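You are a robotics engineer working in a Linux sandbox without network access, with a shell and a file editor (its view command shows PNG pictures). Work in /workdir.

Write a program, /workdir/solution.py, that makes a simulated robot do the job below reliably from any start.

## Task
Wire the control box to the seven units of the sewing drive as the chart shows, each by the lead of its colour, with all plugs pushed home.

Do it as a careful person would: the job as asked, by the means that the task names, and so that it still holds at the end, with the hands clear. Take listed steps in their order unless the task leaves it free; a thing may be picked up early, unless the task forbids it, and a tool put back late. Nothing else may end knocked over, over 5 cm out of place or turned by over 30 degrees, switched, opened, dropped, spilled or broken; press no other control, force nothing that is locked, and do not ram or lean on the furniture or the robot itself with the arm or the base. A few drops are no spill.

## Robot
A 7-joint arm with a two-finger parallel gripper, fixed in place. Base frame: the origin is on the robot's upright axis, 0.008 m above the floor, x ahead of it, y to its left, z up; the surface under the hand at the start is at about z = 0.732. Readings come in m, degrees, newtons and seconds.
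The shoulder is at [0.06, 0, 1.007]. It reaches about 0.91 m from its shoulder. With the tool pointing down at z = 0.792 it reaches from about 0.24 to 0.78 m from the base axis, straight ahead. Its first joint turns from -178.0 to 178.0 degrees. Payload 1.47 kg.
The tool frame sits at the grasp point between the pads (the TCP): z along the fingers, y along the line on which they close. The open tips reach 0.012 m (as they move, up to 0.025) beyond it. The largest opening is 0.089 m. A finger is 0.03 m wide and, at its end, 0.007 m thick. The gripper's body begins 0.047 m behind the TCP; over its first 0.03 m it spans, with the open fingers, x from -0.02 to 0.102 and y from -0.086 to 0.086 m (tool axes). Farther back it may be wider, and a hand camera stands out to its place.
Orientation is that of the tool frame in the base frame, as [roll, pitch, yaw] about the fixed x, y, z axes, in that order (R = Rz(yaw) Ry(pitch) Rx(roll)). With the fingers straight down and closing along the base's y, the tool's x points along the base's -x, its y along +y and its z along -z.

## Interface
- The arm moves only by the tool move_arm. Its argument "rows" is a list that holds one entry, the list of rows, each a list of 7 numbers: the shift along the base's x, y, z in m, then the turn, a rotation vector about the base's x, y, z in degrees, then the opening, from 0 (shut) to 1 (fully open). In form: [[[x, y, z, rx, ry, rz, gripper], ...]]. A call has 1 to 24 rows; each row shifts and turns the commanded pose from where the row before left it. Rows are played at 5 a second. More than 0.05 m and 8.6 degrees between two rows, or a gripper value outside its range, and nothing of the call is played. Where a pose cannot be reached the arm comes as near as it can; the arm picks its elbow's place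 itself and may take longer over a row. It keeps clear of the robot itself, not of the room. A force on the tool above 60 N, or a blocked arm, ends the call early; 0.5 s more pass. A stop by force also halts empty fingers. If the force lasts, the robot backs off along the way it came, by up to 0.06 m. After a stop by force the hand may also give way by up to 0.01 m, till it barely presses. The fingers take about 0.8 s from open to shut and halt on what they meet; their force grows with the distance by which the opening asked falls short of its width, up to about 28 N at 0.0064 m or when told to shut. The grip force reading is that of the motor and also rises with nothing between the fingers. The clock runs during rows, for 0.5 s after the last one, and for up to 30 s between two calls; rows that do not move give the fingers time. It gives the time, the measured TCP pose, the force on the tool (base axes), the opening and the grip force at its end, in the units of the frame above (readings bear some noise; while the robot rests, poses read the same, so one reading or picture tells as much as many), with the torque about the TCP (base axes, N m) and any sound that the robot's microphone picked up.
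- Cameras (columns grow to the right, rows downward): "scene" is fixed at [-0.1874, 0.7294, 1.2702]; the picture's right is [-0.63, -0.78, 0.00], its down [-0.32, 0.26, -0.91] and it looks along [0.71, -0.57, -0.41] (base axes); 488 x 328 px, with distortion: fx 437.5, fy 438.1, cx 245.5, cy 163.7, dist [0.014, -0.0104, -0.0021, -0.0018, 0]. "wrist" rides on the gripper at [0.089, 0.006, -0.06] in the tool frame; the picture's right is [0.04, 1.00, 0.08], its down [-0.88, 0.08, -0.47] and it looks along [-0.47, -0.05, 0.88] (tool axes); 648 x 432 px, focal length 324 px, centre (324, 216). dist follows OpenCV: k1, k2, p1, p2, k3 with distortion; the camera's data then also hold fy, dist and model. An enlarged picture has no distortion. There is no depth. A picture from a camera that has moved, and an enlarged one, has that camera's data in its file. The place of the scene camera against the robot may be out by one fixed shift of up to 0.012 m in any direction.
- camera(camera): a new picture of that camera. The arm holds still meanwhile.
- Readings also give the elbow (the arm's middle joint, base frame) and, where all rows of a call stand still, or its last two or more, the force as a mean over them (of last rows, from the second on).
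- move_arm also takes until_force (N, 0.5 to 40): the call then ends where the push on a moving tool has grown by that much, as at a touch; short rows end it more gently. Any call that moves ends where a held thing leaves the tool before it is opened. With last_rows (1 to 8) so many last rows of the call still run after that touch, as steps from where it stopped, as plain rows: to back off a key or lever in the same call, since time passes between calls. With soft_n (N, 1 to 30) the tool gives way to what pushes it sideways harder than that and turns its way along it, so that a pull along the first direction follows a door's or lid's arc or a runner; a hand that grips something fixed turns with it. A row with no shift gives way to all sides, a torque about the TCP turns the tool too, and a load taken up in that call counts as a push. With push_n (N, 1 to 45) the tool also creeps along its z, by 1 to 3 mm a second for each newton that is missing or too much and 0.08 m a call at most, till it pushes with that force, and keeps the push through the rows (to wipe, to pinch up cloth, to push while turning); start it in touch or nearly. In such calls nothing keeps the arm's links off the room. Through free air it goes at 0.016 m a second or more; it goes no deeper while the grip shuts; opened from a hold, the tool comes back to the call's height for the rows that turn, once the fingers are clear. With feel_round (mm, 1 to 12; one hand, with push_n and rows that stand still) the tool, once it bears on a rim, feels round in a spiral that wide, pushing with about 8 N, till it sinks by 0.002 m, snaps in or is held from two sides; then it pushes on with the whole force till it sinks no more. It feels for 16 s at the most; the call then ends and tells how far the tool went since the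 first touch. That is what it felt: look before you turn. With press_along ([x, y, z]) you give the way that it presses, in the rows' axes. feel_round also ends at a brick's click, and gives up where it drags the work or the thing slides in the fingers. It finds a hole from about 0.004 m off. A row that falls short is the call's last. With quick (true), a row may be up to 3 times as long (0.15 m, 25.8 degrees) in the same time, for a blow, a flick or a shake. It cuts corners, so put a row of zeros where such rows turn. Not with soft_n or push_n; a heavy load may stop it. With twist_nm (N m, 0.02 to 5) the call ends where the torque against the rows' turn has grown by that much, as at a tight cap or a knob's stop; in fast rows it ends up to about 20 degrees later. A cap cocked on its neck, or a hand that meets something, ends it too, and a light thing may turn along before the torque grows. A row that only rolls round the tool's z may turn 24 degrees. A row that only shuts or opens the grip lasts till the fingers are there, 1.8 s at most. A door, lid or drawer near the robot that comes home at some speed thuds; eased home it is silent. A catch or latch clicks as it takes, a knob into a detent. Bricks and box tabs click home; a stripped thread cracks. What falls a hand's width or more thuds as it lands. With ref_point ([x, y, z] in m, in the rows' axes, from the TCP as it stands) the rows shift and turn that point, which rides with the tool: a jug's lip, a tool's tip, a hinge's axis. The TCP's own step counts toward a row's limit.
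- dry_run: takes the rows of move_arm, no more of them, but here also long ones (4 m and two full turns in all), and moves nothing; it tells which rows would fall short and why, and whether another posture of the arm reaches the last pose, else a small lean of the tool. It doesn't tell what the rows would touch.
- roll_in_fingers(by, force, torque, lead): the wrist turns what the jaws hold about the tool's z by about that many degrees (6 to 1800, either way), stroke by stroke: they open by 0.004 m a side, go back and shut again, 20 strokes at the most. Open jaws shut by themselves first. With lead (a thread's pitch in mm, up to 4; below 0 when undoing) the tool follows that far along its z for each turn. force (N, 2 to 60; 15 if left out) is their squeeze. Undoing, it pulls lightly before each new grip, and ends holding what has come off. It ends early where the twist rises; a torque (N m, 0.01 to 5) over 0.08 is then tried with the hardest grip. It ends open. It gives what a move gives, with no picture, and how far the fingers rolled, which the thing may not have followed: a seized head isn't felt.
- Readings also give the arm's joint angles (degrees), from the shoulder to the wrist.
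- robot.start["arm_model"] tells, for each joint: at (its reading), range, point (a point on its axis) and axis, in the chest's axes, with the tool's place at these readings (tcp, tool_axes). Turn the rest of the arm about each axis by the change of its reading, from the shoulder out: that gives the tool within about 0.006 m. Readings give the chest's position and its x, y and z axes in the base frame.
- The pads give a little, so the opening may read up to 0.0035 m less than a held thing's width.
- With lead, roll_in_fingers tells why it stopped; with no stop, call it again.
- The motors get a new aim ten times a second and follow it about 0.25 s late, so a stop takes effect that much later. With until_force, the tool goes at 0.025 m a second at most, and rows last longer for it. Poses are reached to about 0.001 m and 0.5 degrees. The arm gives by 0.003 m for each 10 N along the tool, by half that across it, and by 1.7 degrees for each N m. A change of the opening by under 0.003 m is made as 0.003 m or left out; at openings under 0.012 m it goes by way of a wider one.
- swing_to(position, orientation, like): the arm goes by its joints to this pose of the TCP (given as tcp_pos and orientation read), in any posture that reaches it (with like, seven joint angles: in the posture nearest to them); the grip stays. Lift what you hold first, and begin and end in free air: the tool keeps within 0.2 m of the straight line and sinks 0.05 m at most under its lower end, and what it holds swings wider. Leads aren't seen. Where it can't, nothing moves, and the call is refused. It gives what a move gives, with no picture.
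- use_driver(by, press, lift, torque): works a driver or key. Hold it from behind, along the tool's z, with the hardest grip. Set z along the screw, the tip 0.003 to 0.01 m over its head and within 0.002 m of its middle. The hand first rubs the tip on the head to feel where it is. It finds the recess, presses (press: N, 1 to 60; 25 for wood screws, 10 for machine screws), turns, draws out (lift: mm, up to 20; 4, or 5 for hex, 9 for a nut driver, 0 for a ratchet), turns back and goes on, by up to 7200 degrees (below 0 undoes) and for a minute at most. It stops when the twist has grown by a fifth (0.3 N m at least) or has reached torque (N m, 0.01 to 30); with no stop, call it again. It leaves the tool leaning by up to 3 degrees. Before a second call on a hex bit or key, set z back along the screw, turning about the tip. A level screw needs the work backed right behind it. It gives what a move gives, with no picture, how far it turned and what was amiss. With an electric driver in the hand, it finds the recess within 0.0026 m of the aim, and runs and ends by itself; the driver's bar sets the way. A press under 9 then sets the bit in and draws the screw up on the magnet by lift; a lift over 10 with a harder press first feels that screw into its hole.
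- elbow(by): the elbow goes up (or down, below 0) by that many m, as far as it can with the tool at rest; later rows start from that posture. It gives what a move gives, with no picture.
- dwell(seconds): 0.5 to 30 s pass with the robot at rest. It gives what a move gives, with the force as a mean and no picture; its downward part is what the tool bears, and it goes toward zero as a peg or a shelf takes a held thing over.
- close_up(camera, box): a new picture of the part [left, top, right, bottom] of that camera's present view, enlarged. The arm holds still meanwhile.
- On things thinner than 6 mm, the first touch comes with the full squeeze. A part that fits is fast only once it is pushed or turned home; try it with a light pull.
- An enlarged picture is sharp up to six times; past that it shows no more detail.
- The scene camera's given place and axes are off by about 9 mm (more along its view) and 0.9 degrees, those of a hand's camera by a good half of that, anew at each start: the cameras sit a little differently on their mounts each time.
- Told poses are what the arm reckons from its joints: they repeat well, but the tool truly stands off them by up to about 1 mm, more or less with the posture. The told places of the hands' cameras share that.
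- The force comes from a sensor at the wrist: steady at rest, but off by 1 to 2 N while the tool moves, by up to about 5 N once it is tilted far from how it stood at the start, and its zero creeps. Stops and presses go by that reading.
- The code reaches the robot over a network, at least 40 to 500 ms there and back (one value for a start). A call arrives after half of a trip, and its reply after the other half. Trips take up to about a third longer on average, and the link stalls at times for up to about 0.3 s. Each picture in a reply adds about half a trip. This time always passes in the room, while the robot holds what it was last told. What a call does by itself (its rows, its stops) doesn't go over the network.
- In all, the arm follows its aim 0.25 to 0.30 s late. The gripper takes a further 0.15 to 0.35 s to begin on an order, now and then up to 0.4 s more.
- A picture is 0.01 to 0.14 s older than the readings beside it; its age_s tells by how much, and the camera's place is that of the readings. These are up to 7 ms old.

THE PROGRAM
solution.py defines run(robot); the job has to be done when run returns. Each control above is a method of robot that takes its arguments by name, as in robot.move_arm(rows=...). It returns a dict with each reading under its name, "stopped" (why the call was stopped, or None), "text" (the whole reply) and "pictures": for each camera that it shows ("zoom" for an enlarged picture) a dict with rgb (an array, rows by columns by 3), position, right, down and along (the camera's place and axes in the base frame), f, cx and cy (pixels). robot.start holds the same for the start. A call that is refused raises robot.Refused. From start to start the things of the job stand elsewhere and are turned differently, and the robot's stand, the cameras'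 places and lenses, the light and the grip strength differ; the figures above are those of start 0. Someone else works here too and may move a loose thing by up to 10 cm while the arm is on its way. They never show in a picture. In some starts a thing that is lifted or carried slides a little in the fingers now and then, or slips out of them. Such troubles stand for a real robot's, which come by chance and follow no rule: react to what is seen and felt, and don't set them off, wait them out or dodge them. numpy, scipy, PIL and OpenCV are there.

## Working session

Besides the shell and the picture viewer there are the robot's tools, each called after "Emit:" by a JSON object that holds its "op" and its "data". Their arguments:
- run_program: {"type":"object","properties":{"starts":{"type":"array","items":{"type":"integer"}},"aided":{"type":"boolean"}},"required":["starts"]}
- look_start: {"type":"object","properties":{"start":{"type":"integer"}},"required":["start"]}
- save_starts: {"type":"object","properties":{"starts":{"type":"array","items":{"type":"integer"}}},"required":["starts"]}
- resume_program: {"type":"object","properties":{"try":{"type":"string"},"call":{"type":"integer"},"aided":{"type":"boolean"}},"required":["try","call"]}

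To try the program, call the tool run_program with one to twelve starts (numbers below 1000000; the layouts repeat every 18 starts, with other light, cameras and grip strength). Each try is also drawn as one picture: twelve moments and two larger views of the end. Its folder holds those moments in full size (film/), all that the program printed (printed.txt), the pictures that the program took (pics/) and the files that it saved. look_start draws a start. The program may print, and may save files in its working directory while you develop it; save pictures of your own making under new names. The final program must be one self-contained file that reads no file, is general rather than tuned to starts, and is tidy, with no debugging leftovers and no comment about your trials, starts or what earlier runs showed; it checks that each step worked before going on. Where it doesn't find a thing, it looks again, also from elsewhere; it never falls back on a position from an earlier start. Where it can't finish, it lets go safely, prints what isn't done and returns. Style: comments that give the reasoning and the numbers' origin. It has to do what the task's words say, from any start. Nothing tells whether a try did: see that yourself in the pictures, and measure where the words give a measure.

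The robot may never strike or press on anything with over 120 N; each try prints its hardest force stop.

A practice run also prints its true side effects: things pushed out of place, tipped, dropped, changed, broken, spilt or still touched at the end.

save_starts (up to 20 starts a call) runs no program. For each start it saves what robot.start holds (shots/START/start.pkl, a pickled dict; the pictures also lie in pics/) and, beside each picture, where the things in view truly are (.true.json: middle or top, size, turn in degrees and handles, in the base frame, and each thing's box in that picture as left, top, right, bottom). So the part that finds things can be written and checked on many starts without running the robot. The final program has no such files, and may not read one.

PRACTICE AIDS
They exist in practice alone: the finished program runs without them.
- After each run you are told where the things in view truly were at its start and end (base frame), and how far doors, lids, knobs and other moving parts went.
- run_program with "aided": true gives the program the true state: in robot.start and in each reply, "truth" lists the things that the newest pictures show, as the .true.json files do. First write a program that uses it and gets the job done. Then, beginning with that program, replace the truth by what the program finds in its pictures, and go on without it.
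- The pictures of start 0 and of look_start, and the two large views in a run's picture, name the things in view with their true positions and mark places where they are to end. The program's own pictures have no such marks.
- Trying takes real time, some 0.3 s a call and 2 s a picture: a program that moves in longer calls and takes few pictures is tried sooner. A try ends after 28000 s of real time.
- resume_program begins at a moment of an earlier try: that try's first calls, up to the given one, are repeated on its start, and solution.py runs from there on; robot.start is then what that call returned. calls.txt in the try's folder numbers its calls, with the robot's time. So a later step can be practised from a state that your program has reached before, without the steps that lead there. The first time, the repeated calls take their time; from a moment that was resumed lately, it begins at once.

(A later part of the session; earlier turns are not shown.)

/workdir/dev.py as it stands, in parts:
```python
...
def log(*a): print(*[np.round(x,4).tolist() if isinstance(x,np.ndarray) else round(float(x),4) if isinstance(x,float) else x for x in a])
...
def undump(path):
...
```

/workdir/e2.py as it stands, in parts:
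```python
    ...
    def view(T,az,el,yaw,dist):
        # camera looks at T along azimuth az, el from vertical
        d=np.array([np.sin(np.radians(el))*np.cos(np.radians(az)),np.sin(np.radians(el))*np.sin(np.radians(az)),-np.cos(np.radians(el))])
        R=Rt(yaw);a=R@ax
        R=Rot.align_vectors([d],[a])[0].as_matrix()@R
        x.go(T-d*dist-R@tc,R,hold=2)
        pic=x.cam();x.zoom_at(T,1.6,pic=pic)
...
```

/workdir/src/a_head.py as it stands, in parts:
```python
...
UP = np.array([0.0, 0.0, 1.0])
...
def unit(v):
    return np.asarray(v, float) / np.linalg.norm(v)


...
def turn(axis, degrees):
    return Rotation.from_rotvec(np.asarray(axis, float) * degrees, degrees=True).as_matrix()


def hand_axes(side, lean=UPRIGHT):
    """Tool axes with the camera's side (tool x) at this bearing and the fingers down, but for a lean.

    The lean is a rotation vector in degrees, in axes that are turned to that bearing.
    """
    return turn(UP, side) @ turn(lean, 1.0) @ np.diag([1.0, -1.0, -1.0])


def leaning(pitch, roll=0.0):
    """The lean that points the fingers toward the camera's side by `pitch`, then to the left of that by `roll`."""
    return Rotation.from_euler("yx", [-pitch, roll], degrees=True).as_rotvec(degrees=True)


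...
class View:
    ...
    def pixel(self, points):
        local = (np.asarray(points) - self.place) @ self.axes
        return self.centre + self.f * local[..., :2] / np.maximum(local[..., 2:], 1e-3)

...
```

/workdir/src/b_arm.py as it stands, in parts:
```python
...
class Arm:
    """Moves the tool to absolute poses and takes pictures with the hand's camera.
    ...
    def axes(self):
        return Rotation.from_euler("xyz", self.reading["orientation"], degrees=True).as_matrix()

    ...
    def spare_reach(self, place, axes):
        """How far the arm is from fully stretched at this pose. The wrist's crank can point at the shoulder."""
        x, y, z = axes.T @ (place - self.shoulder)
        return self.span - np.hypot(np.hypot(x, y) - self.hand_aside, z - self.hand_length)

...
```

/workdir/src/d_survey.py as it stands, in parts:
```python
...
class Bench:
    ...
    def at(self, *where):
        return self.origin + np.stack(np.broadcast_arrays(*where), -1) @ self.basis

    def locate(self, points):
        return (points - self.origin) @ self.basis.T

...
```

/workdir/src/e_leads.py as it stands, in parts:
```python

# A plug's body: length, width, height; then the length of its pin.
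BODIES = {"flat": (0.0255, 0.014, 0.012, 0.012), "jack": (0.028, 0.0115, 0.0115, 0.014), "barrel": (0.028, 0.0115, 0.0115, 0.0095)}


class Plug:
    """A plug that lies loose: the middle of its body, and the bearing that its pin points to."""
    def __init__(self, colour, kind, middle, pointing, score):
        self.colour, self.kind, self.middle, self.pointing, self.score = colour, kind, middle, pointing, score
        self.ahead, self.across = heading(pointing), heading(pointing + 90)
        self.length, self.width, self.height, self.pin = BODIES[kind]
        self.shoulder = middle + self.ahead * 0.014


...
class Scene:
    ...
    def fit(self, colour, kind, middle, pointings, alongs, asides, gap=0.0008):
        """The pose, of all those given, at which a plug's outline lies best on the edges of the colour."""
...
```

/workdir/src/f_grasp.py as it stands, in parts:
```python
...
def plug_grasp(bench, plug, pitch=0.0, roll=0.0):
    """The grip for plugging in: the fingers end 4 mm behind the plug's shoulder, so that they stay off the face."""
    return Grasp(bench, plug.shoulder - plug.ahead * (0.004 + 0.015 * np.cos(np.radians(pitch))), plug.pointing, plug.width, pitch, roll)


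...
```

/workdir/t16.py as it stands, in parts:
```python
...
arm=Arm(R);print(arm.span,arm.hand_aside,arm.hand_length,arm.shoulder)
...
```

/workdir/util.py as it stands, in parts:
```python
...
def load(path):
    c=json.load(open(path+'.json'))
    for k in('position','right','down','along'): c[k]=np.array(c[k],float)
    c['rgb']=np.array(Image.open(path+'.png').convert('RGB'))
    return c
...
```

View /workdir/v/m.png

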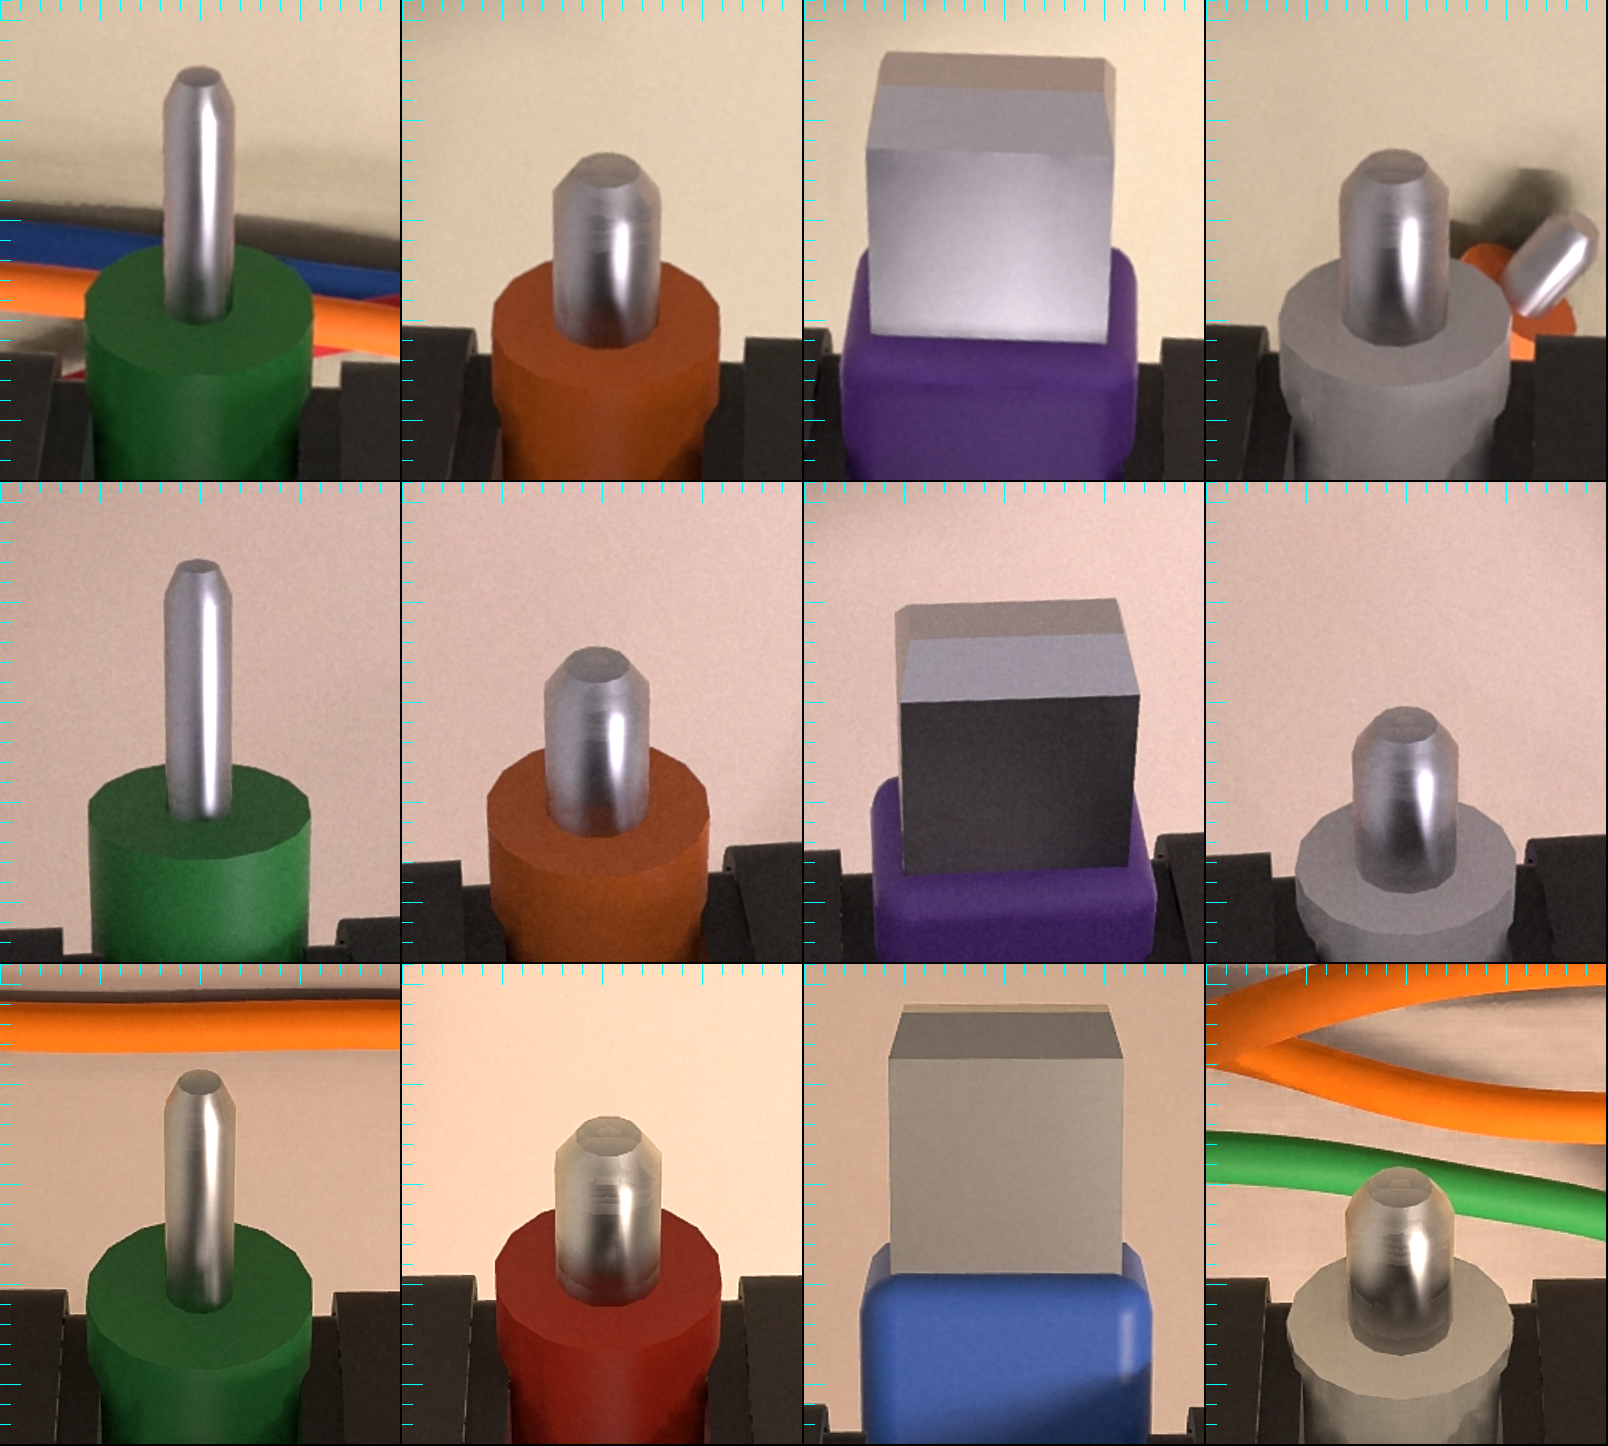

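```bash
cd /workdir && cat > t21.py <<'E'
exec(open('dev.py').read())
PINS = {"flat": [0.012, 0.0115, 0.0075, 0.0023, 0.0103, 0.003], "jack": [0.014, 0.0033, 0.0033, 0.002, 0.002, 0.002], "barrel": [0.0095, 0.0052, 0.0052, 0.002, 0.003, 0.003]}
RIM=0.0115
def front_edges(kind):
    length, width, height, nose, tip_width, tip_height = PINS[kind]
    def ring(along, width, height, reach, count):
        angles = np.radians(np.linspace(-reach, reach, count))
        return np.stack([along + 0 * angles, width / 2 * np.sin(angles), height / 2 * np.cos(angles)], 1)
    if kind == "flat":
        lines = [np.linspace((along, -0.004, up / 2), (along, 0.004, up / 2), 8) for along, up in ((0, height), (length - nose, height), (length, tip_height), (length, -tip_height))]
    else:
        lines = [ring(0, RIM, RIM, 145, 24), ring(0, width, height, 80, 8), ring(length, tip_width, tip_height, 180, 15)]
    top = height / 2 * (kind == "flat")
    lines += [np.linspace((0.002, y, top), (length - nose, y, top), 6) for y in (-width / 2, width / 2)]
    return np.concatenate([np.stack([line[:-1], line[1:]], 1) for line in lines])
def fit_held(view, kind, shoulder, ahead, centre=None, levels=((0.0002, 2.0, 25, 13),(0.00007, 0.7, 4, 4))):
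    picture = cv2.GaussianBlur(np.log(view.rgb + np.float32(30)), (0, 0), 0.8)
    across = unit(np.cross(UP, ahead))
    ray = unit(shoulder - view.place)
    shown = unit(ahead - ray * (ahead @ ray))
    edges = front_edges(kind)
    best = np.zeros(3) if centre is None else centre
    for step, angle, n, m in levels:
        poses = best + np.stack(np.meshgrid(np.arange(-n, n + 1) * step, np.arange(-4, 5) * step, np.arange(-m, m + 1) * angle), -1).reshape(-1, 3)
        axis = np.cos(np.radians(poses[:, 2:])) * ahead + np.sin(np.radians(poses[:, 2:])) * np.cross(ahead, across)
        frames = np.stack([axis, across + 0 * axis, np.cross(axis, across)], 1)
        ends = view.pixel((shoulder + poses[:, :1] * shown + poses[:, 1:2] * across)[:, None, None] + edges @ frames[:, None]) - 0.5
        normal = (ends[:, :, 1] - ends[:, :, 0])[..., ::-1] * (1, -1)
        normal *= 1.5 / np.linalg.norm(normal, axis=-1, keepdims=True)
        one, other = (cv2.remap(picture, (ends.mean(2) + way * normal).astype(np.float32), None, cv2.INTER_LINEAR) for way in (-1, 1))
        steps = np.linalg.norm(one - other, axis=-1)
        scores = (steps / (steps + 0.15)).mean(1)
        best = poses[scores.argmax()]
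    return best, scores.max(), ends[scores.argmax()]
if __name__=='__main__':
    D=[]
    for f in sorted(glob.glob('runs/019_start*/hand*.pkl')):
        v,p,A,sh,ah,plug,name=undump(f)[:7]
        t=time.time();b,s,e=fit_held(v,plug.kind,p+A@sh,A@ah)
        D.append([f,v,plug,p+A@sh,A@ah,b,s,e])
    print('time',time.time()-t)
    for kind in PINS:
        ds=[d for d in D if d[2].kind==kind][:40]
        def total(update=False):
            r=[fit_held(d[1],kind,d[3],d[4],d[5],((0.00007,.7,3,3),)) for d in ds]
            if update:
                for d,x in zip(ds,r): d[5]=x[0]
            return np.mean([x[1] for x in r])-.003*abs(np.median([x[0][2] for x in r]))
        cur=total()
        for step in (2e-4,2e-4,1e-4,1e-4):
            for idx in ([[0],[1],[2],[3],[5]] if kind=='flat' else [[0],[1,2],[4,5]]):
                for sg in (1,-1):
                    for i in idx: PINS[kind][i]+=sg*step
                    n=total()
                    if n>cur: cur=total(True);break
                    for i in idx: PINS[kind][i]-=sg*step
        print(kind,np.array(PINS[kind])*1e3,cur)
    for d in D:
        b,s,e=fit_held(d[1],d[2].kind,d[3],d[4])
        print(d[0][9:-4],d[2].colour,np.round(b*(1e3,1e3,1),1),round(s,2))
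E
python3 t21.py > v/t21.txt; head -4 v/t21.txt; tail -n +5 v/t21.txt | sed 's/start//;s/hand00//' | paste - - - | column -t | cut -c1-200
```

```text
time 0.18052458763122559
flat [12.3 11.2  7.2  2.1 10.3  3.1] 0.6592242829322815
jack [13.4  3.3  3.3  2.   2.   2. ] 0.6270191493034363
barrel [8.9 5.2 5.2 2.  3.2 3.2] 0.6280775672912597bash: column: command not found
```

```bash
cd /workdir && tail -n +5 v/t21.txt | sed 's/start//;s/hand00//;s/[][]//g;s/  */ /g' | paste - - - -
```

```text
0/0109 blue 2.4 -0.4 0. 0.56	0/0220 blue 2.5 -0.6 -2.7 0.51	0/0308 green 0.2 -0.2 2. 0.67	0/0377 green 0.6 -0.4 2. 0.63
0/0516 orange 0.3 -0.3 0.7 0.67	0/0624 orange -0.7 0.1 4.6 0.64	0/0717 orange 1.8 0.1 5.3 0.52	0/0801 red 0.4 -0.2 1.3 0.7
0/0887 red 0.5 -0.1 0.7 0.68	0/1074 orange 0.3 -0.5 1.3 0.66	0/1157 white -1.7 0. 1.4 0.52	0/1229 white 0.3 -0.4 0.7 0.59
0/1302 white 2.3 -0.1 -1.3 0.55	0/1407 yellow -0.5 0.1 2.7 0.67	0/1536 yellow 0.2 -0.1 2. 0.63	0/1701 orange -0.1 -0.3 -0.7 0.67
0/1850 orange 0.1 -0.5 0.7 0.67	11/0180 red -0.1 -0.2 0.7 0.65	11/0260 red 0.2 0. 1.3 0.67	11/0342 orange -0.1 -0.5 1.3 0.65
11/0413 orange 0.1 0.2 1.3 0.66	11/0486 green 0.7 0. 2.7 0.64	11/0618 green 0.4 -0.4 -4. 0.67	11/0676 blue 1.3 0. -0.7 0.75
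11/0889 purple -0.9 -0.4 -0.7 0.76	11/0953 purple 1.7 -0.1 -1.3 0.77	11/1022 white -2.3 -0.2 -3.3 0.54	11/1100 white -2. 0.1 2. 0.56
11/1181 white 2.9 -0.3 1.4 0.65	11/1265 yellow -0.1 -0.3 0.7 0.61	11/1347 yellow -0.3 -0.1 2.7 0.62	11/1434 blue -0.7 -0.4 -0.7 0.77
12/0083 green -0.6 0.1 4. 0.58	12/0144 green -2.1 -0.2 2.7 0.57	12/0218 orange -1.1 -0.3 1.3 0.56	12/0474 orange -0.3 0.3 2.1 0.61
12/0529 purple 1.3 0.1 -1.3 0.74	12/0588 purple -1.2 -0.3 0. 0.7	12/0645 red -2.4 -0.2 -2.7 0.54	12/0704 red -0.9 0.1 1.3 0.6
12/0758 blue -1.2 -0.1 0. 0.67	12/0840 blue -1.2 -0.1 0. 0.72	12/0924 yellow -0.7 -0.2 -2.7 0.54	12/1002 yellow -1.3 -0.1 2.7 0.51
12/1066 white -1.2 -0.1 -0.6 0.49	12/1134 white -2.9 0.1 -2.6 0.5	12/1204 white -0.1 0. -0.7 0.51	13/0134 green -0.4 0. 2. 0.66
13/0197 green 0.2 -0.1 2. 0.67	13/0314 red 0.4 0. 1.3 0.66	13/0436 red 0.6 -0.3 1.3 0.7	13/0576 orange 0.4 0.2 0.7 0.67
13/0626 blue 1.2 -0.1 -5.3 0.67	13/0731 blue 0.3 -0.3 -1.3 0.78	13/0808 orange 0.7 -0.2 2. 0.69	13/0870 purple 0.4 -0.2 -1.4 0.73
13/0948 purple 0.5 -0.1 -1.4 0.73	13/1006 yellow -0.1 -0.1 2. 0.6	13/1075 yellow 0.3 -0.3 -0.1 0.64	13/1135 white 0.3 -0.1 0.6 0.59
13/1203 white -1.8 0.3 -1.3 0.65	13/1282 white 3.1 0. 0.6 0.6	4/0097 green 0.7 0.6 1.4 0.7	4/0188 green 0.7 0.1 1.3 0.66
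4/0297 green 0.6 0.5 0.7 0.7	4/0369 red 0. 0.3 -0.7 0.7	4/0580 orange 0.1 -0.2 0.7 0.69	4/0686 orange 0.2 0.5 -7.3 0.69
4/0756 blue 2.1 0.1 0. 0.61	4/0905 blue 2. 0.1 -8. 0.69	4/0972 orange 1.3 0. -22. 0.71	4/1049 orange -0.1 -0.1 0. 0.7
4/1137 purple 1.7 0.5 0. 0.53	4/1227 purple 2.3 0.6 0. 0.62	4/1322 red -2.4 0.3 1.3 0.71	4/1402 red 0.3 -0.2 0.6 0.7
4/1599 orange 0.5 0.3 0.7 0.7	4/1705 red -0.4 0.3 1.3 0.7	4/1851 orange 0. 0.5 0. 0.71	4/1935 yellow -0.1 0.5 2. 0.68
4/2014 yellow 0.4 -0.1 2. 0.69	4/2125 yellow -0.7 -0.1 2. 0.7	4/2235 yellow 0.1 0.2 1.3 0.7	4/2317 white 1. 0.5 0.7 0.59
4/2466 white 2.7 0.8 0.7 0.6	4/2579 white 2.3 0.3 0.6 0.6	4/2653 white 1.7 0.4 4.7 0.53	4/2732 white 2.4 0.5 -8.7 0.66
4/2844 white 0.3 0.6 0.7 0.65	4/2916 orange 0.5 0.1 0.6 0.7	4/3155 white 2.5 0.4 -11.4 0.65	4/3253 white 2.9 0.1 0.7 0.58
4/3374 red -0.2 0.3 0.7 0.7	4/3480 red 1.3 0.1 -15.4 0.68	4/3597 orange 0.5 -0.3 0.6 0.7	6/0089 green 0.4 0.1 2.7 0.62
6/0177 green 0. 0.2 2.7 0.61	6/0237 blue 2.3 0.2 -2. 0.65	6/0378 red -0.2 0.3 2. 0.62	6/0457 blue -0.5 0.1 -0.7 0.76
6/0519 orange -0.1 -0.1 -2. 0.6	6/0603 orange 0.9 0.1 -8.6 0.6	6/0665 orange -0.5 0.2 -0.7 0.62	6/0724 white -2.7 0.2 0.7 0.48
6/0837 red -1.8 0.2 -4. 0.55	6/0901 red -4.9 -0.3 10.7 0.74	6/0968 white -1.5 -0.1 1.3 0.5	6/1025 white -2.6 -0.1 0.7 0.51
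6/1155 red -0.9 0.1 1.4 0.59	6/1206 white -1.8 -0.1 -4. 0.48	6/1265 purple -0.4 0.1 -0.7 0.6	6/1350 purple -1.1 0.4 -0.7 0.74
6/1410 yellow -0.5 -0.1 3.4 0.59	6/1479 yellow -0.3 -0.1 -2.7 0.57	6/1537 white -2.6 -0.1 1.3 0.49	
```

```bash
cd /workdir && cat > src/e_more.py <<'E'


class Hold:
    """How a plug sits between the fingers: its shoulder in the tool frame, and its pitch against the tool's x."""

    def __init__(self, plug, shoulder, pitch):
        self.plug, self.shoulder, self.pitch = plug, shoulder, pitch

    def front_edges(self):
        """The edges of the pin and the shoulder that the camera sees, as short strokes: along, aside, up."""
        length, width, height, tip_width, tip_height = PINS[self.plug.kind]

        def arc(along, diameter, reach, count):
            angles = np.radians(np.linspace(-reach, reach, count))
            return np.stack([along + 0 * angles, diameter / 2 * np.sin(angles), diameter / 2 * np.cos(angles)], 1)

        if self.plug.kind == "flat":
            top, creases = height / 2, ((0, height), (length - NOSE, height), (length, tip_height), (length, -tip_height))
            lines = [np.linspace((along, -0.4 * tip_width, up / 2), (along, 0.4 * tip_width, up / 2), 8) for along, up in creases]
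        else:
            top, lines = 0.0, [arc(0, self.plug.width, 145, 24), arc(0, width, 80, 8), arc(length, tip_width, 180, 15)]
        lines += [np.linspace((0.002, aside, top), (length - NOSE, aside, top), 6) for aside in (-width / 2, width / 2)]
        return np.concatenate([np.stack([line[:-1], line[1:]], 1) for line in lines])

    def measure(self, view, place, axes):
        """Fit those edges to a picture, as the plug may have lain aslant or slid. Returns whether they fit."""
        picture = cv2.GaussianBlur(np.log(view.rgb + np.float32(30)), (0, 0), 0.8)
        shoulder, across, edges = place + axes @ self.shoulder, axes[:, 1], self.front_edges()
        ray = unit(shoulder - view.place)
        slides = np.stack([np.cross(across, ray), across, ray])

        def scores(poses):
            pitch = np.radians(poses[:, 3:])
            ahead = np.cos(pitch) * axes[:, 0] + np.sin(pitch) * axes[:, 2]
            frames = np.stack([ahead, across + 0 * ahead, np.cross(across, ahead)], 1)
            strokes = view.pixel((shoulder + poses[:, :3] @ slides)[:, None, None] + edges @ frames[:, None]) - 0.5
            normals = (strokes[:, :, 1] - strokes[:, :, 0])[..., ::-1] * (1, -1)
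            normals *= 1.5 / np.linalg.norm(normals, axis=-1, keepdims=True)
            one, other = (cv2.remap(picture, (strokes.mean(2) + way * normals).astype(np.float32), None, cv2.INTER_LINEAR) for way in (-1, 1))
            contrast = np.linalg.norm(one - other, axis=-1)
            return (contrast / (contrast + 0.15)).mean(1)

        def best_near(pose, steps, counts):
            poses = pose + np.stack(np.meshgrid(*(np.arange(-n, n + 1) * step for step, n in zip(steps, counts))), -1).reshape(-1, 4)
            return poses[scores(poses).argmax()]

        fits = []
        for farther in (-0.002, 0.002, 0.006):
            pose = best_near(np.array([0, 0, farther, self.pitch]), (2e-4, 2.5e-4, 0, 2), (30, 3, 0, 13))
            for size in (1, 1, 0.5):
                pose = best_near(pose, size * np.array([8e-5, 8e-5, 1e-3, 1]), (2, 2, 2, 3))
            fits.append(pose)
        merits = scores(np.array(fits))
        pose = fits[merits.argmax()]
        log("held", self.plug.colour, pose[:3] * 1e3, pose[3] - self.pitch, float(merits.max()))  # DEV
        # The distance is too uncertain to use. Of all the slides that look alike, one along the plug is likeliest.
        ahead = turn((0, -1, 0), self.pitch)[:, 0]
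        self.shoulder, self.pitch = self.shoulder + ahead * pose[0] / (axes @ ahead @ slides[0]), pose[3]
        return merits.max() > 0.4
E
python3 - <<'E'
import re
s=open('/workdir/src/e_leads.py').read()
s=s.replace('''# A plug's body: length, width, height; then the length of its pin.
BODIES = {"flat": (0.0255, 0.014, 0.012, 0.012), "jack": (0.028, 0.0115, 0.0115, 0.014), "barrel": (0.028, 0.0115, 0.0115, 0.0095)}
''','''# The plugs as close pictures measure them. The body: length, width and height.
BODIES = {"flat": (0.0255, 0.014, 0.012), "jack": (0.028, 0.0115, 0.0115), "barrel": (0.028, 0.0115, 0.0115)}
# The pin: length, width and height, then the width and height of its tip, to which it tapers over the length NOSE.
PINS = {"flat": (0.0123, 0.0114, 0.0073, 0.0103, 0.0031), "jack": (0.0138, 0.0033, 0.0033, 0.002, 0.002), "barrel": (0.0091, 0.0053, 0.0053, 0.0032, 0.0032)}
NOSE = 0.0021
''').replace("self.length, self.width, self.height, self.pin = BODIES[kind]","self.length, self.width, self.height = BODIES[kind]\n        self.pin = PINS[kind][0]")
open('/workdir/src/e_leads.py','w').write(s)
E
cat > t21.py <<'E'
exec(open('dev.py').read())
from multiprocessing import Pool
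out=[]
def log(*a): out.append(a)
def one(f):
    v,p,A,sh,ah,plug,name=undump(f)[:7]
    h=Hold(plug,sh,np.degrees(np.arctan2(ah[2],ah[0])));t=time.time();h.measure(v,p,A)
    a=out[-1]
    return plug.kind,f[14:-4].replace('hand00',''),a[1],a[2],a[3],a[4],time.time()-t
cv2.setNumThreads(1)
R=Pool(4).map(one,sorted(glob.glob('runs/019_start*/hand*.pkl')))
print(R[0][-1])
for kind in PINS:
    print(kind)
    print('; '.join('%s %s %.1f d%.0f t%.0f %.2f'%(r[1],r[2][0],r[3][0],r[3][2],r[4],r[5]) for r in R if r[0]==kind))
E
nproc; python3 t21.py
```

```text
2
1.0191946029663086
flat
0/0109 b 2.0 d-2 t1 0.72; 0/0220 b 2.3 d-2 t3 0.64; 11/0676 b 1.5 d2 t0 0.73; 11/0889 p -0.9 d2 t2 0.77; 11/0953 p 1.7 d1 t2 0.76; 11/1434 b -0.6 d3 t2 0.80; 12/0529 p 1.3 d0 t2 0.73; 12/0588 p -1.2 d2 t2 0.74; 12/0758 b -1.0 d2 t-1 0.66; 12/0840 b -1.2 d2 t1 0.74; 13/0626 b 1.2 d-0 t6 0.67; 13/0731 b 0.4 d1 t2 0.77; 13/0870 p 0.3 d0 t2 0.74; 13/0948 p 0.5 d-0 t2 0.75; 4/0756 b 1.6 d-3 t2 0.71; 4/0905 b 2.1 d0 t8 0.71; 4/1137 p 1.2 d-2 t2 0.64; 4/1227 p 1.7 d-2 t2 0.72; 6/0237 b 2.3 d1 t2 0.62; 6/0457 b -0.5 d3 t2 0.78; 6/1265 p -0.3 d3 t2 0.64; 6/1350 p -1.1 d3 t2 0.76
jack
0/0308 g 0.1 d2 t-2 0.66; 0/0377 g 0.6 d0 t-1 0.61; 0/1407 y -0.5 d2 t-4 0.67; 0/1536 y 0.2 d1 t-3 0.61; 11/0486 g 0.8 d5 t-2 0.73; 11/0618 g 0.5 d4 t-2 0.71; 11/1265 y 0.2 d6 t-0 0.69; 11/1347 y -0.1 d6 t-2 0.72; 12/0083 g -0.3 d7 t-3 0.68; 12/0144 g -1.9 d6 t-2 0.63; 12/0924 y -0.6 d5 t-3 0.68; 12/1002 y -1.2 d5 t-3 0.59; 13/0134 g -0.4 d3 t-2 0.68; 13/0197 g 0.2 d2 t-4 0.69; 13/1006 y -0.1 d4 t-2 0.66; 13/1075 y 0.3 d4 t-2 0.67; 4/0097 g 0.7 d2 t-3 0.68; 4/0188 g 0.7 d2 t-2 0.66; 4/0297 g 0.6 d2 t-2 0.69; 4/1935 y -0.2 d2 t-2 0.68; 4/2014 y 0.4 d2 t-2 0.68; 4/2125 y -0.7 d2 t-3 0.69; 4/2235 y 0.1 d2 t-3 0.68; 6/0089 g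 0.6 d5 t-3 0.70; 6/0177 g 0.2 d6 t-2 0.69; 6/1410 y -0.4 d6 t-2 0.71; 6/1479 y -0.2 d6 t-2 0.71
barrel
0/0516 o 0.3 d1 t-2 0.67; 0/0624 o -0.6 d-0 t-6 0.68; 0/0717 o 1.6 d-2 t-6 0.68; 0/0801 r 0.4 d1 t-2 0.69; 0/0887 r 0.5 d2 t-2 0.68; 0/1074 o 0.4 d2 t-2 0.66; 0/1157 w -1.8 d3 t-2 0.58; 0/1229 w 0.3 d0 t-2 0.58; 0/1302 w 2.3 d-0 t0 0.59; 0/1701 o -0.1 d1 t-0 0.67; 0/1850 o 0.1 d1 t-2 0.67; 11/0180 r 0.1 d5 t-2 0.73; 11/0260 r 0.3 d4 t-2 0.74; 11/0342 o 0.1 d5 t-2 0.74; 11/0413 o 0.3 d4 t-2 0.73; 11/1022 w -2.4 d7 t-2 0.70; 11/1100 w -1.9 d5 t-2 0.67; 11/1181 w 2.9 d2 t-2 0.66; 12/0218 o -1.0 d5 t-2 0.69; 12/0474 o -0.2 d4 t-2 0.70; 12/0645 r -2.4 d5 t-2 0.66; 12/0704 r -0.8 d5 t-2 0.71; 12/1066 w -1.2 d4 t-2 0.58; 12/1134 w -3.0 d5 t-2 0.66; 12/1204 w -0.0 d3 t-2 0.56; 13/0314 r 0.4 d2 t-2 0.68; 13/0436 r 0.6 d2 t-2 0.72; 13/0576 o 0.4 d4 t-2 0.71; 13/0808 o 0.6 d2 t-2 0.69; 13/1135 w 0.4 d2 t-2 0.60; 13/1203 w -1.8 d4 t-2 0.71; 13/1282 w 3.1 d-0 t-2 0.62; 4/0369 r 0.1 d1 t-2 0.70; 4/0580 o 0.1 d2 t-2 0.69; 4/0686 o 0.2 d2 t6 0.69; 4/0972 o 1.2 d2 t22 0.70; 4/1049 o -0.1 d2 t-1 0.69; 4/1322 r -2.5 d2 t-2 0.72; 4/1402 r 0.4 d0 t-2 0.70; 4/1599 o 0.5 d1 t-2 0.70; 4/1705 r -0.5 d1 t-2 0.70; 4/1851 o 0.0 d2 t-2 0.70; 4/2317 w 1.0 d0 t-2 0.59; 4/2466 w 2.6 d-1 t-2 0.64; 4/2579 w 2.3 d-1 t-2 0.65; 4/2653 w 1.6 d-3 t-6 0.62; 4/2732 w 2.4 d0 t8 0.65; 4/2844 w 0.3 d0 t-2 0.64; 4/2916 o 0.5 d0 t-2 0.69; 4/3155 w 2.5 d0 t11 0.64; 4/3253 w 2.8 d-1 t-2 0.63; 4/3374 r -0.2 d0 t-2 0.70; 4/3480 r 1.3 d2 t15 0.68; 4/3597 o 0.6 d1 t-2 0.69; 6/0378 r -0.1 d5 t-2 0.71; 6/0519 o 0.0 d5 t2 0.68; 6/0603 o 1.0 d5 t8 0.70; 6/0665 o -0.4 d5 t0 0.72; 6/0724 w -2.5 d6 t-2 0.66; 6/0837 r -1.6 d6 t4 0.69; 6/0901 r -5.0 d2 t-12 0.76; 6/0968 w -1.2 d6 t-2 0.63; 6/1025 w -2.4 d6 t-2 0.70; 6/1155 r -0.8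 d5 t-2 0.70; 6/1206 w -1.8 d6 t-2 0.66; 6/1537 w -2.5 d7 t-2 0.70
```

```bash
cd /workdir && python3 - <<'E'
import json,glob,collections
for k in range(18):
    T=[]
    for f in glob.glob(f'shots/{k}/pics/*.true.json'):
        T+=json.load(open(f))['things']
    P=[t for t in T if 'plug' in t['name']]
    print(k,collections.Counter(t.get('tilt') for t in P).most_common(),sorted(set(tuple(t['size']) for t in P)),[(t['name'],t.get('size')) for t in T if 'box' in t['name'] or 'lamp' in t['name'].lower()][:2])
E
```

```text
0 [(90, 20)] [(0.012, 0.012, 0.046), (0.012, 0.012, 0.05), (0.014, 0.012, 0.049)] []
1 [(90, 18), (89, 2)] [(0.011, 0.011, 0.044), (0.011, 0.011, 0.049), (0.014, 0.011, 0.048)] []
2 [(90, 18), (89, 2)] [(0.011, 0.011, 0.045), (0.011, 0.011, 0.05), (0.014, 0.011, 0.049)] []
3 [(90, 20)] [(0.012, 0.012, 0.046), (0.012, 0.012, 0.05), (0.014, 0.012, 0.049)] []
4 [(90, 20)] [(0.012, 0.012, 0.046), (0.012, 0.012, 0.051), (0.015, 0.012, 0.05)] []
5 [(90, 16), (88, 2), (89, 2)] [(0.011, 0.011, 0.045), (0.011, 0.011, 0.049), (0.014, 0.011, 0.048)] []
6 [(90, 18), (89, 2)] [(0.011, 0.011, 0.044), (0.011, 0.011, 0.048), (0.014, 0.011, 0.047)] []
7 [(90, 14), (89, 4), (83, 2)] [(0.012, 0.012, 0.046), (0.012, 0.012, 0.05), (0.014, 0.012, 0.049)] []
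8 [(90, 20)] [(0.011, 0.011, 0.045), (0.011, 0.011, 0.049), (0.014, 0.011, 0.048)] []
9 [(90, 16), (88, 2)] [(0.012, 0.012, 0.046), (0.012, 0.012, 0.051), (0.015, 0.012, 0.05)] []
10 [(90, 18), (89, 2)] [(0.012, 0.012, 0.047), (0.012, 0.012, 0.051), (0.015, 0.012, 0.05)] []
11 [(90, 20)] [(0.011, 0.011, 0.044), (0.011, 0.011, 0.048), (0.014, 0.011, 0.047)] []
12 [(90, 18), (89, 2)] [(0.011, 0.011, 0.044), (0.011, 0.011, 0.048), (0.014, 0.011, 0.047)] []
13 [(90, 20)] [(0.011, 0.011, 0.045), (0.011, 0.011, 0.05), (0.014, 0.011, 0.049)] []
14 [(90, 20)] [(0.012, 0.012, 0.046), (0.012, 0.012, 0.05), (0.014, 0.012, 0.049)] []
15 [(90, 18), (91, 2)] [(0.011, 0.011, 0.044), (0.011, 0.011, 0.049), (0.014, 0.011, 0.048)] []
16 [(90, 18), (88, 2)] [(0.011, 0.011, 0.045), (0.011, 0.011, 0.049), (0.014, 0.011, 0.048)] []
17 [(90, 18), (89, 2)] [(0.012, 0.012, 0.046), (0.012, 0.012, 0.05), (0.014, 0.012, 0.049)] []
```

```bash
cd /workdir && cat > t22.py <<'E'
exec(open('dev.py').read())
import json
for k in range(18):
    shots,charts,L,b=undump(f'data/{k}/survey.pkl')
    T=[]
    for f in glob.glob(f'shots/{k}/pics/*.true.json'): T+=json.load(open(f))['things']
    s=np.mean(sorted(set(t['size'][2] for t in T if 'plug' in t['name'])))
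    print(k,'plug',round(s,4),'pitch',round(np.linalg.norm(L[0]-L[6])/6*1e3,2),'digit-sock',((L[7:14,2]-L[:7,2]).mean()*1e3).round(2),((L[14:21,2]-L[:7,2]).mean()*1e3).round(2),'span',round(np.linalg.norm(L[21]-L[-1])*1e3,1),'unit z',((L[21:,2]-L[:7,2].mean())*1e3).round(1))
E
python3 t22.py; for k in 0 4 6 11 12 13; do echo $k $(grep 'RESULT.*\(green\|yellow\|blue\|purple\) True' runs/019_start$k/log.txt | sed 's/.*, //;s/]//'); done
```

```text
0 plug 0.0483 pitch 34.82 digit-sock 24.04 39.03 span 795.5 unit z [ 0.1 -0.   0.   0.1  0.   0.   0. ]
1 plug 0.047 pitch 33.64 digit-sock 23.28 37.67 span 794.8 unit z [ 0.1 -0.1 -0.2 -0.   0.   0.1  0. ]
2 plug 0.048 pitch 34.32 digit-sock 23.8 38.41 span 794.4 unit z [-0.   0.  -0.3  0.1  0.1  0.1  0. ]
3 plug 0.0483 pitch 34.66 digit-sock 23.88 38.74 span 795.3 unit z [-0.  -0.2 -0.1 -0.1  0.1  0.1  0. ]
4 plug 0.049 pitch 35.11 digit-sock 24.25 39.45 span 796.1 unit z [ 0.  -0.  -0.1  0.1 -0.   0.1  0.1]
5 plug 0.0473 pitch 34.01 digit-sock 23.67 38.06 span 795.5 unit z [ 0.4  0.2  0.3 -0.1  0.1  0.1  0.1]
6 plug 0.0463 pitch 33.49 digit-sock 23.11 37.62 span 794.6 unit z [0.1 0.  0.  0.  0.1 0.1 0.1]
7 plug 0.0483 pitch 34.71 digit-sock 24.15 38.86 span 795.5 unit z [-0.1 -0.2 -0.2  0.2  0.   0.1  0. ]
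8 plug 0.0473 pitch 33.91 digit-sock 23.55 37.94 span 796.1 unit z [-0.1 -0.1 -0.  -0.  -0.   0.   0. ]
9 plug 0.049 pitch 35.16 digit-sock 24.34 39.41 span 795.0 unit z [ 0.4  0.2  0.  -0.   0.   0.   0. ]
10 plug 0.0493 pitch 35.57 digit-sock 24.73 39.75 span 796.3 unit z [-0.1 -0.2 -0.   0.1  0.2  0.   0. ]
11 plug 0.0463 pitch 33.46 digit-sock 23.2 37.55 span 795.4 unit z [-0.  -0.2 -0.2  0.  -0.   0.  -0. ]
12 plug 0.0463 pitch 33.37 digit-sock 23.12 37.4 span 796.1 unit z [ 0.1 -0.1  0.1  0.   0.1  0.1  0. ]
13 plug 0.048 pitch 34.4 digit-sock 24.02 38.51 span 795.4 unit z [ 0.  -0.   0.1 -0.2 -0.1 -0.  -0. ]
14 plug 0.0483 pitch 34.48 digit-sock 23.94 38.44 span 794.6 unit z [-0.1 -0.2 -0.3 -0.   0.2 -0.1 -0.1]
15 plug 0.047 pitch 33.72 digit-sock 23.36 37.5 span 794.9 unit z [-0.1  0.  -0.   0.1 -0.   0.  -0. ]
16 plug 0.0473 pitch 34.26 digit-sock 23.71 38.79 span 797.4 unit z [ 0.2 -0.4 -0.3  0.4  0.1  0.2  0.2]
17 plug 0.0483 pitch 34.67 digit-sock 23.9 39.17 span 795.6 unit z [ 0.3  0.1  0.2 -0.3 -0.6  0.1  0.1]
0 0.0003 0.0001 -0.0 0.0001 0.0001 -0.001
4 0.0004 -0.0 0.0004 -0.001 0.0012 0.0011 0.0002 0.0001
6 -0.0012 -0.0011 -0.0009 -0.0009 -0.0007 -0.0006 -0.0012 -0.0008
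11 -0.0007 -0.001 0.0002 -0.001 -0.0007 -0.0011 -0.0008 -0.001
12 -0.0015 -0.0006 -0.0009 -0.001 -0.0015 -0.0008 -0.001 -0.0014
13 0.0001 -0.0005 0.0001 -0.0 0.0004 0.0003 -0.0 -0.0001
```

```bash
cd /workdir
cat t16.py | head -30; cat > t23.py <<'E'
exec(open('dev.py').read())
class R: pass
for k in (1,12):
    r=R();r.start=pickle.load(open(f'shots/{k}/start.pkl','rb'));arm=Arm(r)
    shots,charts,L,b=undump(f'data/{k}/survey.pkl')
    print(k,'shoulder in bench',b.locate(arm.shoulder),arm.span,arm.hand_aside,arm.hand_length)
    for skew,roll in ((0,0),(3,0),(3,3),(5,3),(5,5),(7,3),(8,5),(10,0),(0,10),(0,15),(0,20),(0,30)):
        row=[]
        for pitch in (20,30,40,50,60,70,80):
            p=Plug('blue','flat',b.at(0,.1,.006),0,1);g=plug_grasp(b,p,pitch);sh=g.axes.T@(p.shoulder-g.place)
            A=hand_axes(b.facing+skew,leaning(pitch,roll));pl=L[21]-A@sh
            row.append(arm.spare_reach(pl,A)*1e3)
        print(skew,roll,np.round(row))
E
python3 t23.py
```

```text
exec(open('dev.py').read())
class R: start=pickle.load(open('shots/1/start.pkl','rb'))
arm=Arm(R);print(arm.span,arm.hand_aside,arm.hand_length,arm.shoulder)
def tcp(sock,facing,pitch,roll,yaw=0):
    A=hand_axes(0,leaning(pitch))
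    # front corner 4 mm behind shoulder, lowest corner 5.5 mm under the axis
    c=np.array([[x,0,.0249] for x in(-.015,.015)])@A.T
    t=np.array([-.004-c[:,0].max(),0,-.0055-c[:,2].min()])
    sh=-A.T@t
    B=hand_axes(facing+yaw,leaning(pitch,roll));return sock-B@sh,B
for s,l in ((1,.375),(1,.27),(12,.375),(7,.375),(3,.375),(6,-.42),(13,.375),(5,.375),(2,.375)):
    V,b,fix,P,C=undump(f'data/{s}/over.pkl');so=b.at(l,0,.043)
    print(s,l,[(p,round(arm.spare_reach(*tcp(so,b.facing,p,0))*1e3)) for p in (0,10,20,30,40,50,60,70,80)],[(r,round(arm.spare_reach(*tcp(so,b.facing,0,r*np.sign(l)))*1e3)) for r in (10,20,30,40,50)])
    if (s,l)==(1,.375):
        for r,y in ((5,0),(10,0),(15,0),(0,5),(0,10),(5,5),(4,4),(3,6)): print('  ',r,y,[(p,round(arm.spare_reach(*tcp(so,b.facing,p,r,y))*1e3)) for p in (40,50,60,70,80)])
1 shoulder in bench [-0.3168  0.5087  0.2721] 0.648866497542065 0.07594166053981243 0.24681962999999998
0 0 [-74. -55. -40. -30. -25. -25. -31.]
3 0 [-69. -49. -32. -21. -15. -14. -19.]
3 3 [-59. -39. -24. -14.  -9. -10. -17.]
5 3 [-56. -35. -19.  -8.  -3.  -4. -10.]
5 5 [-50. -29. -13.  -4.   0.  -1.  -9.]
7 3 [-54. -31. -14.  -3.   3.   3.  -3.]
8 5 [-46. -24.  -7.   4.   9.   8.   1.]
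10 0 [-59. -34. -15.  -1.   6.   8.   4.]
0 10 [-39. -22. -11.  -6.  -6. -12. -23.]
0 15 [-23.  -8.   2.   5.   3.  -5. -19.]
0 20 [ -8.   6.  14.  15.  11.   1. -16.]
0 30 [ 18.  29.  34.  32.  25.  11. -10.]
12 shoulder in bench [-0.1494  0.6335  0.2712] 0.6487701724137297 0.07599250194004672 0.24674223999999997
0 0 [-18.   8.  29.  44.  52.  54.  50.]
3 0 [-14.  14.  35.  51.  59.  62.  58.]
3 3 [-6. 21. 42. 56. 63. 65. 60.]
5 3 [-4. 24. 45. 60. 68. 69. 65.]
5 5 [ 1. 28. 49. 63. 70. 71. 65.]
7 3 [-2. 26. 49. 63. 71. 73. 69.]
8 5 [ 3. 32. 54. 68. 75. 76. 72.]
10 0 [-7. 24. 48. 64. 73. 76. 73.]
0 10 [10. 34. 51. 62. 66. 64. 56.]
0 15 [22. 45. 61. 69. 72. 68. 59.]
0 20 [34. 55. 69. 76. 77. 72. 61.]
0 30 [53. 72. 82. 86. 85. 78. 65.]
```

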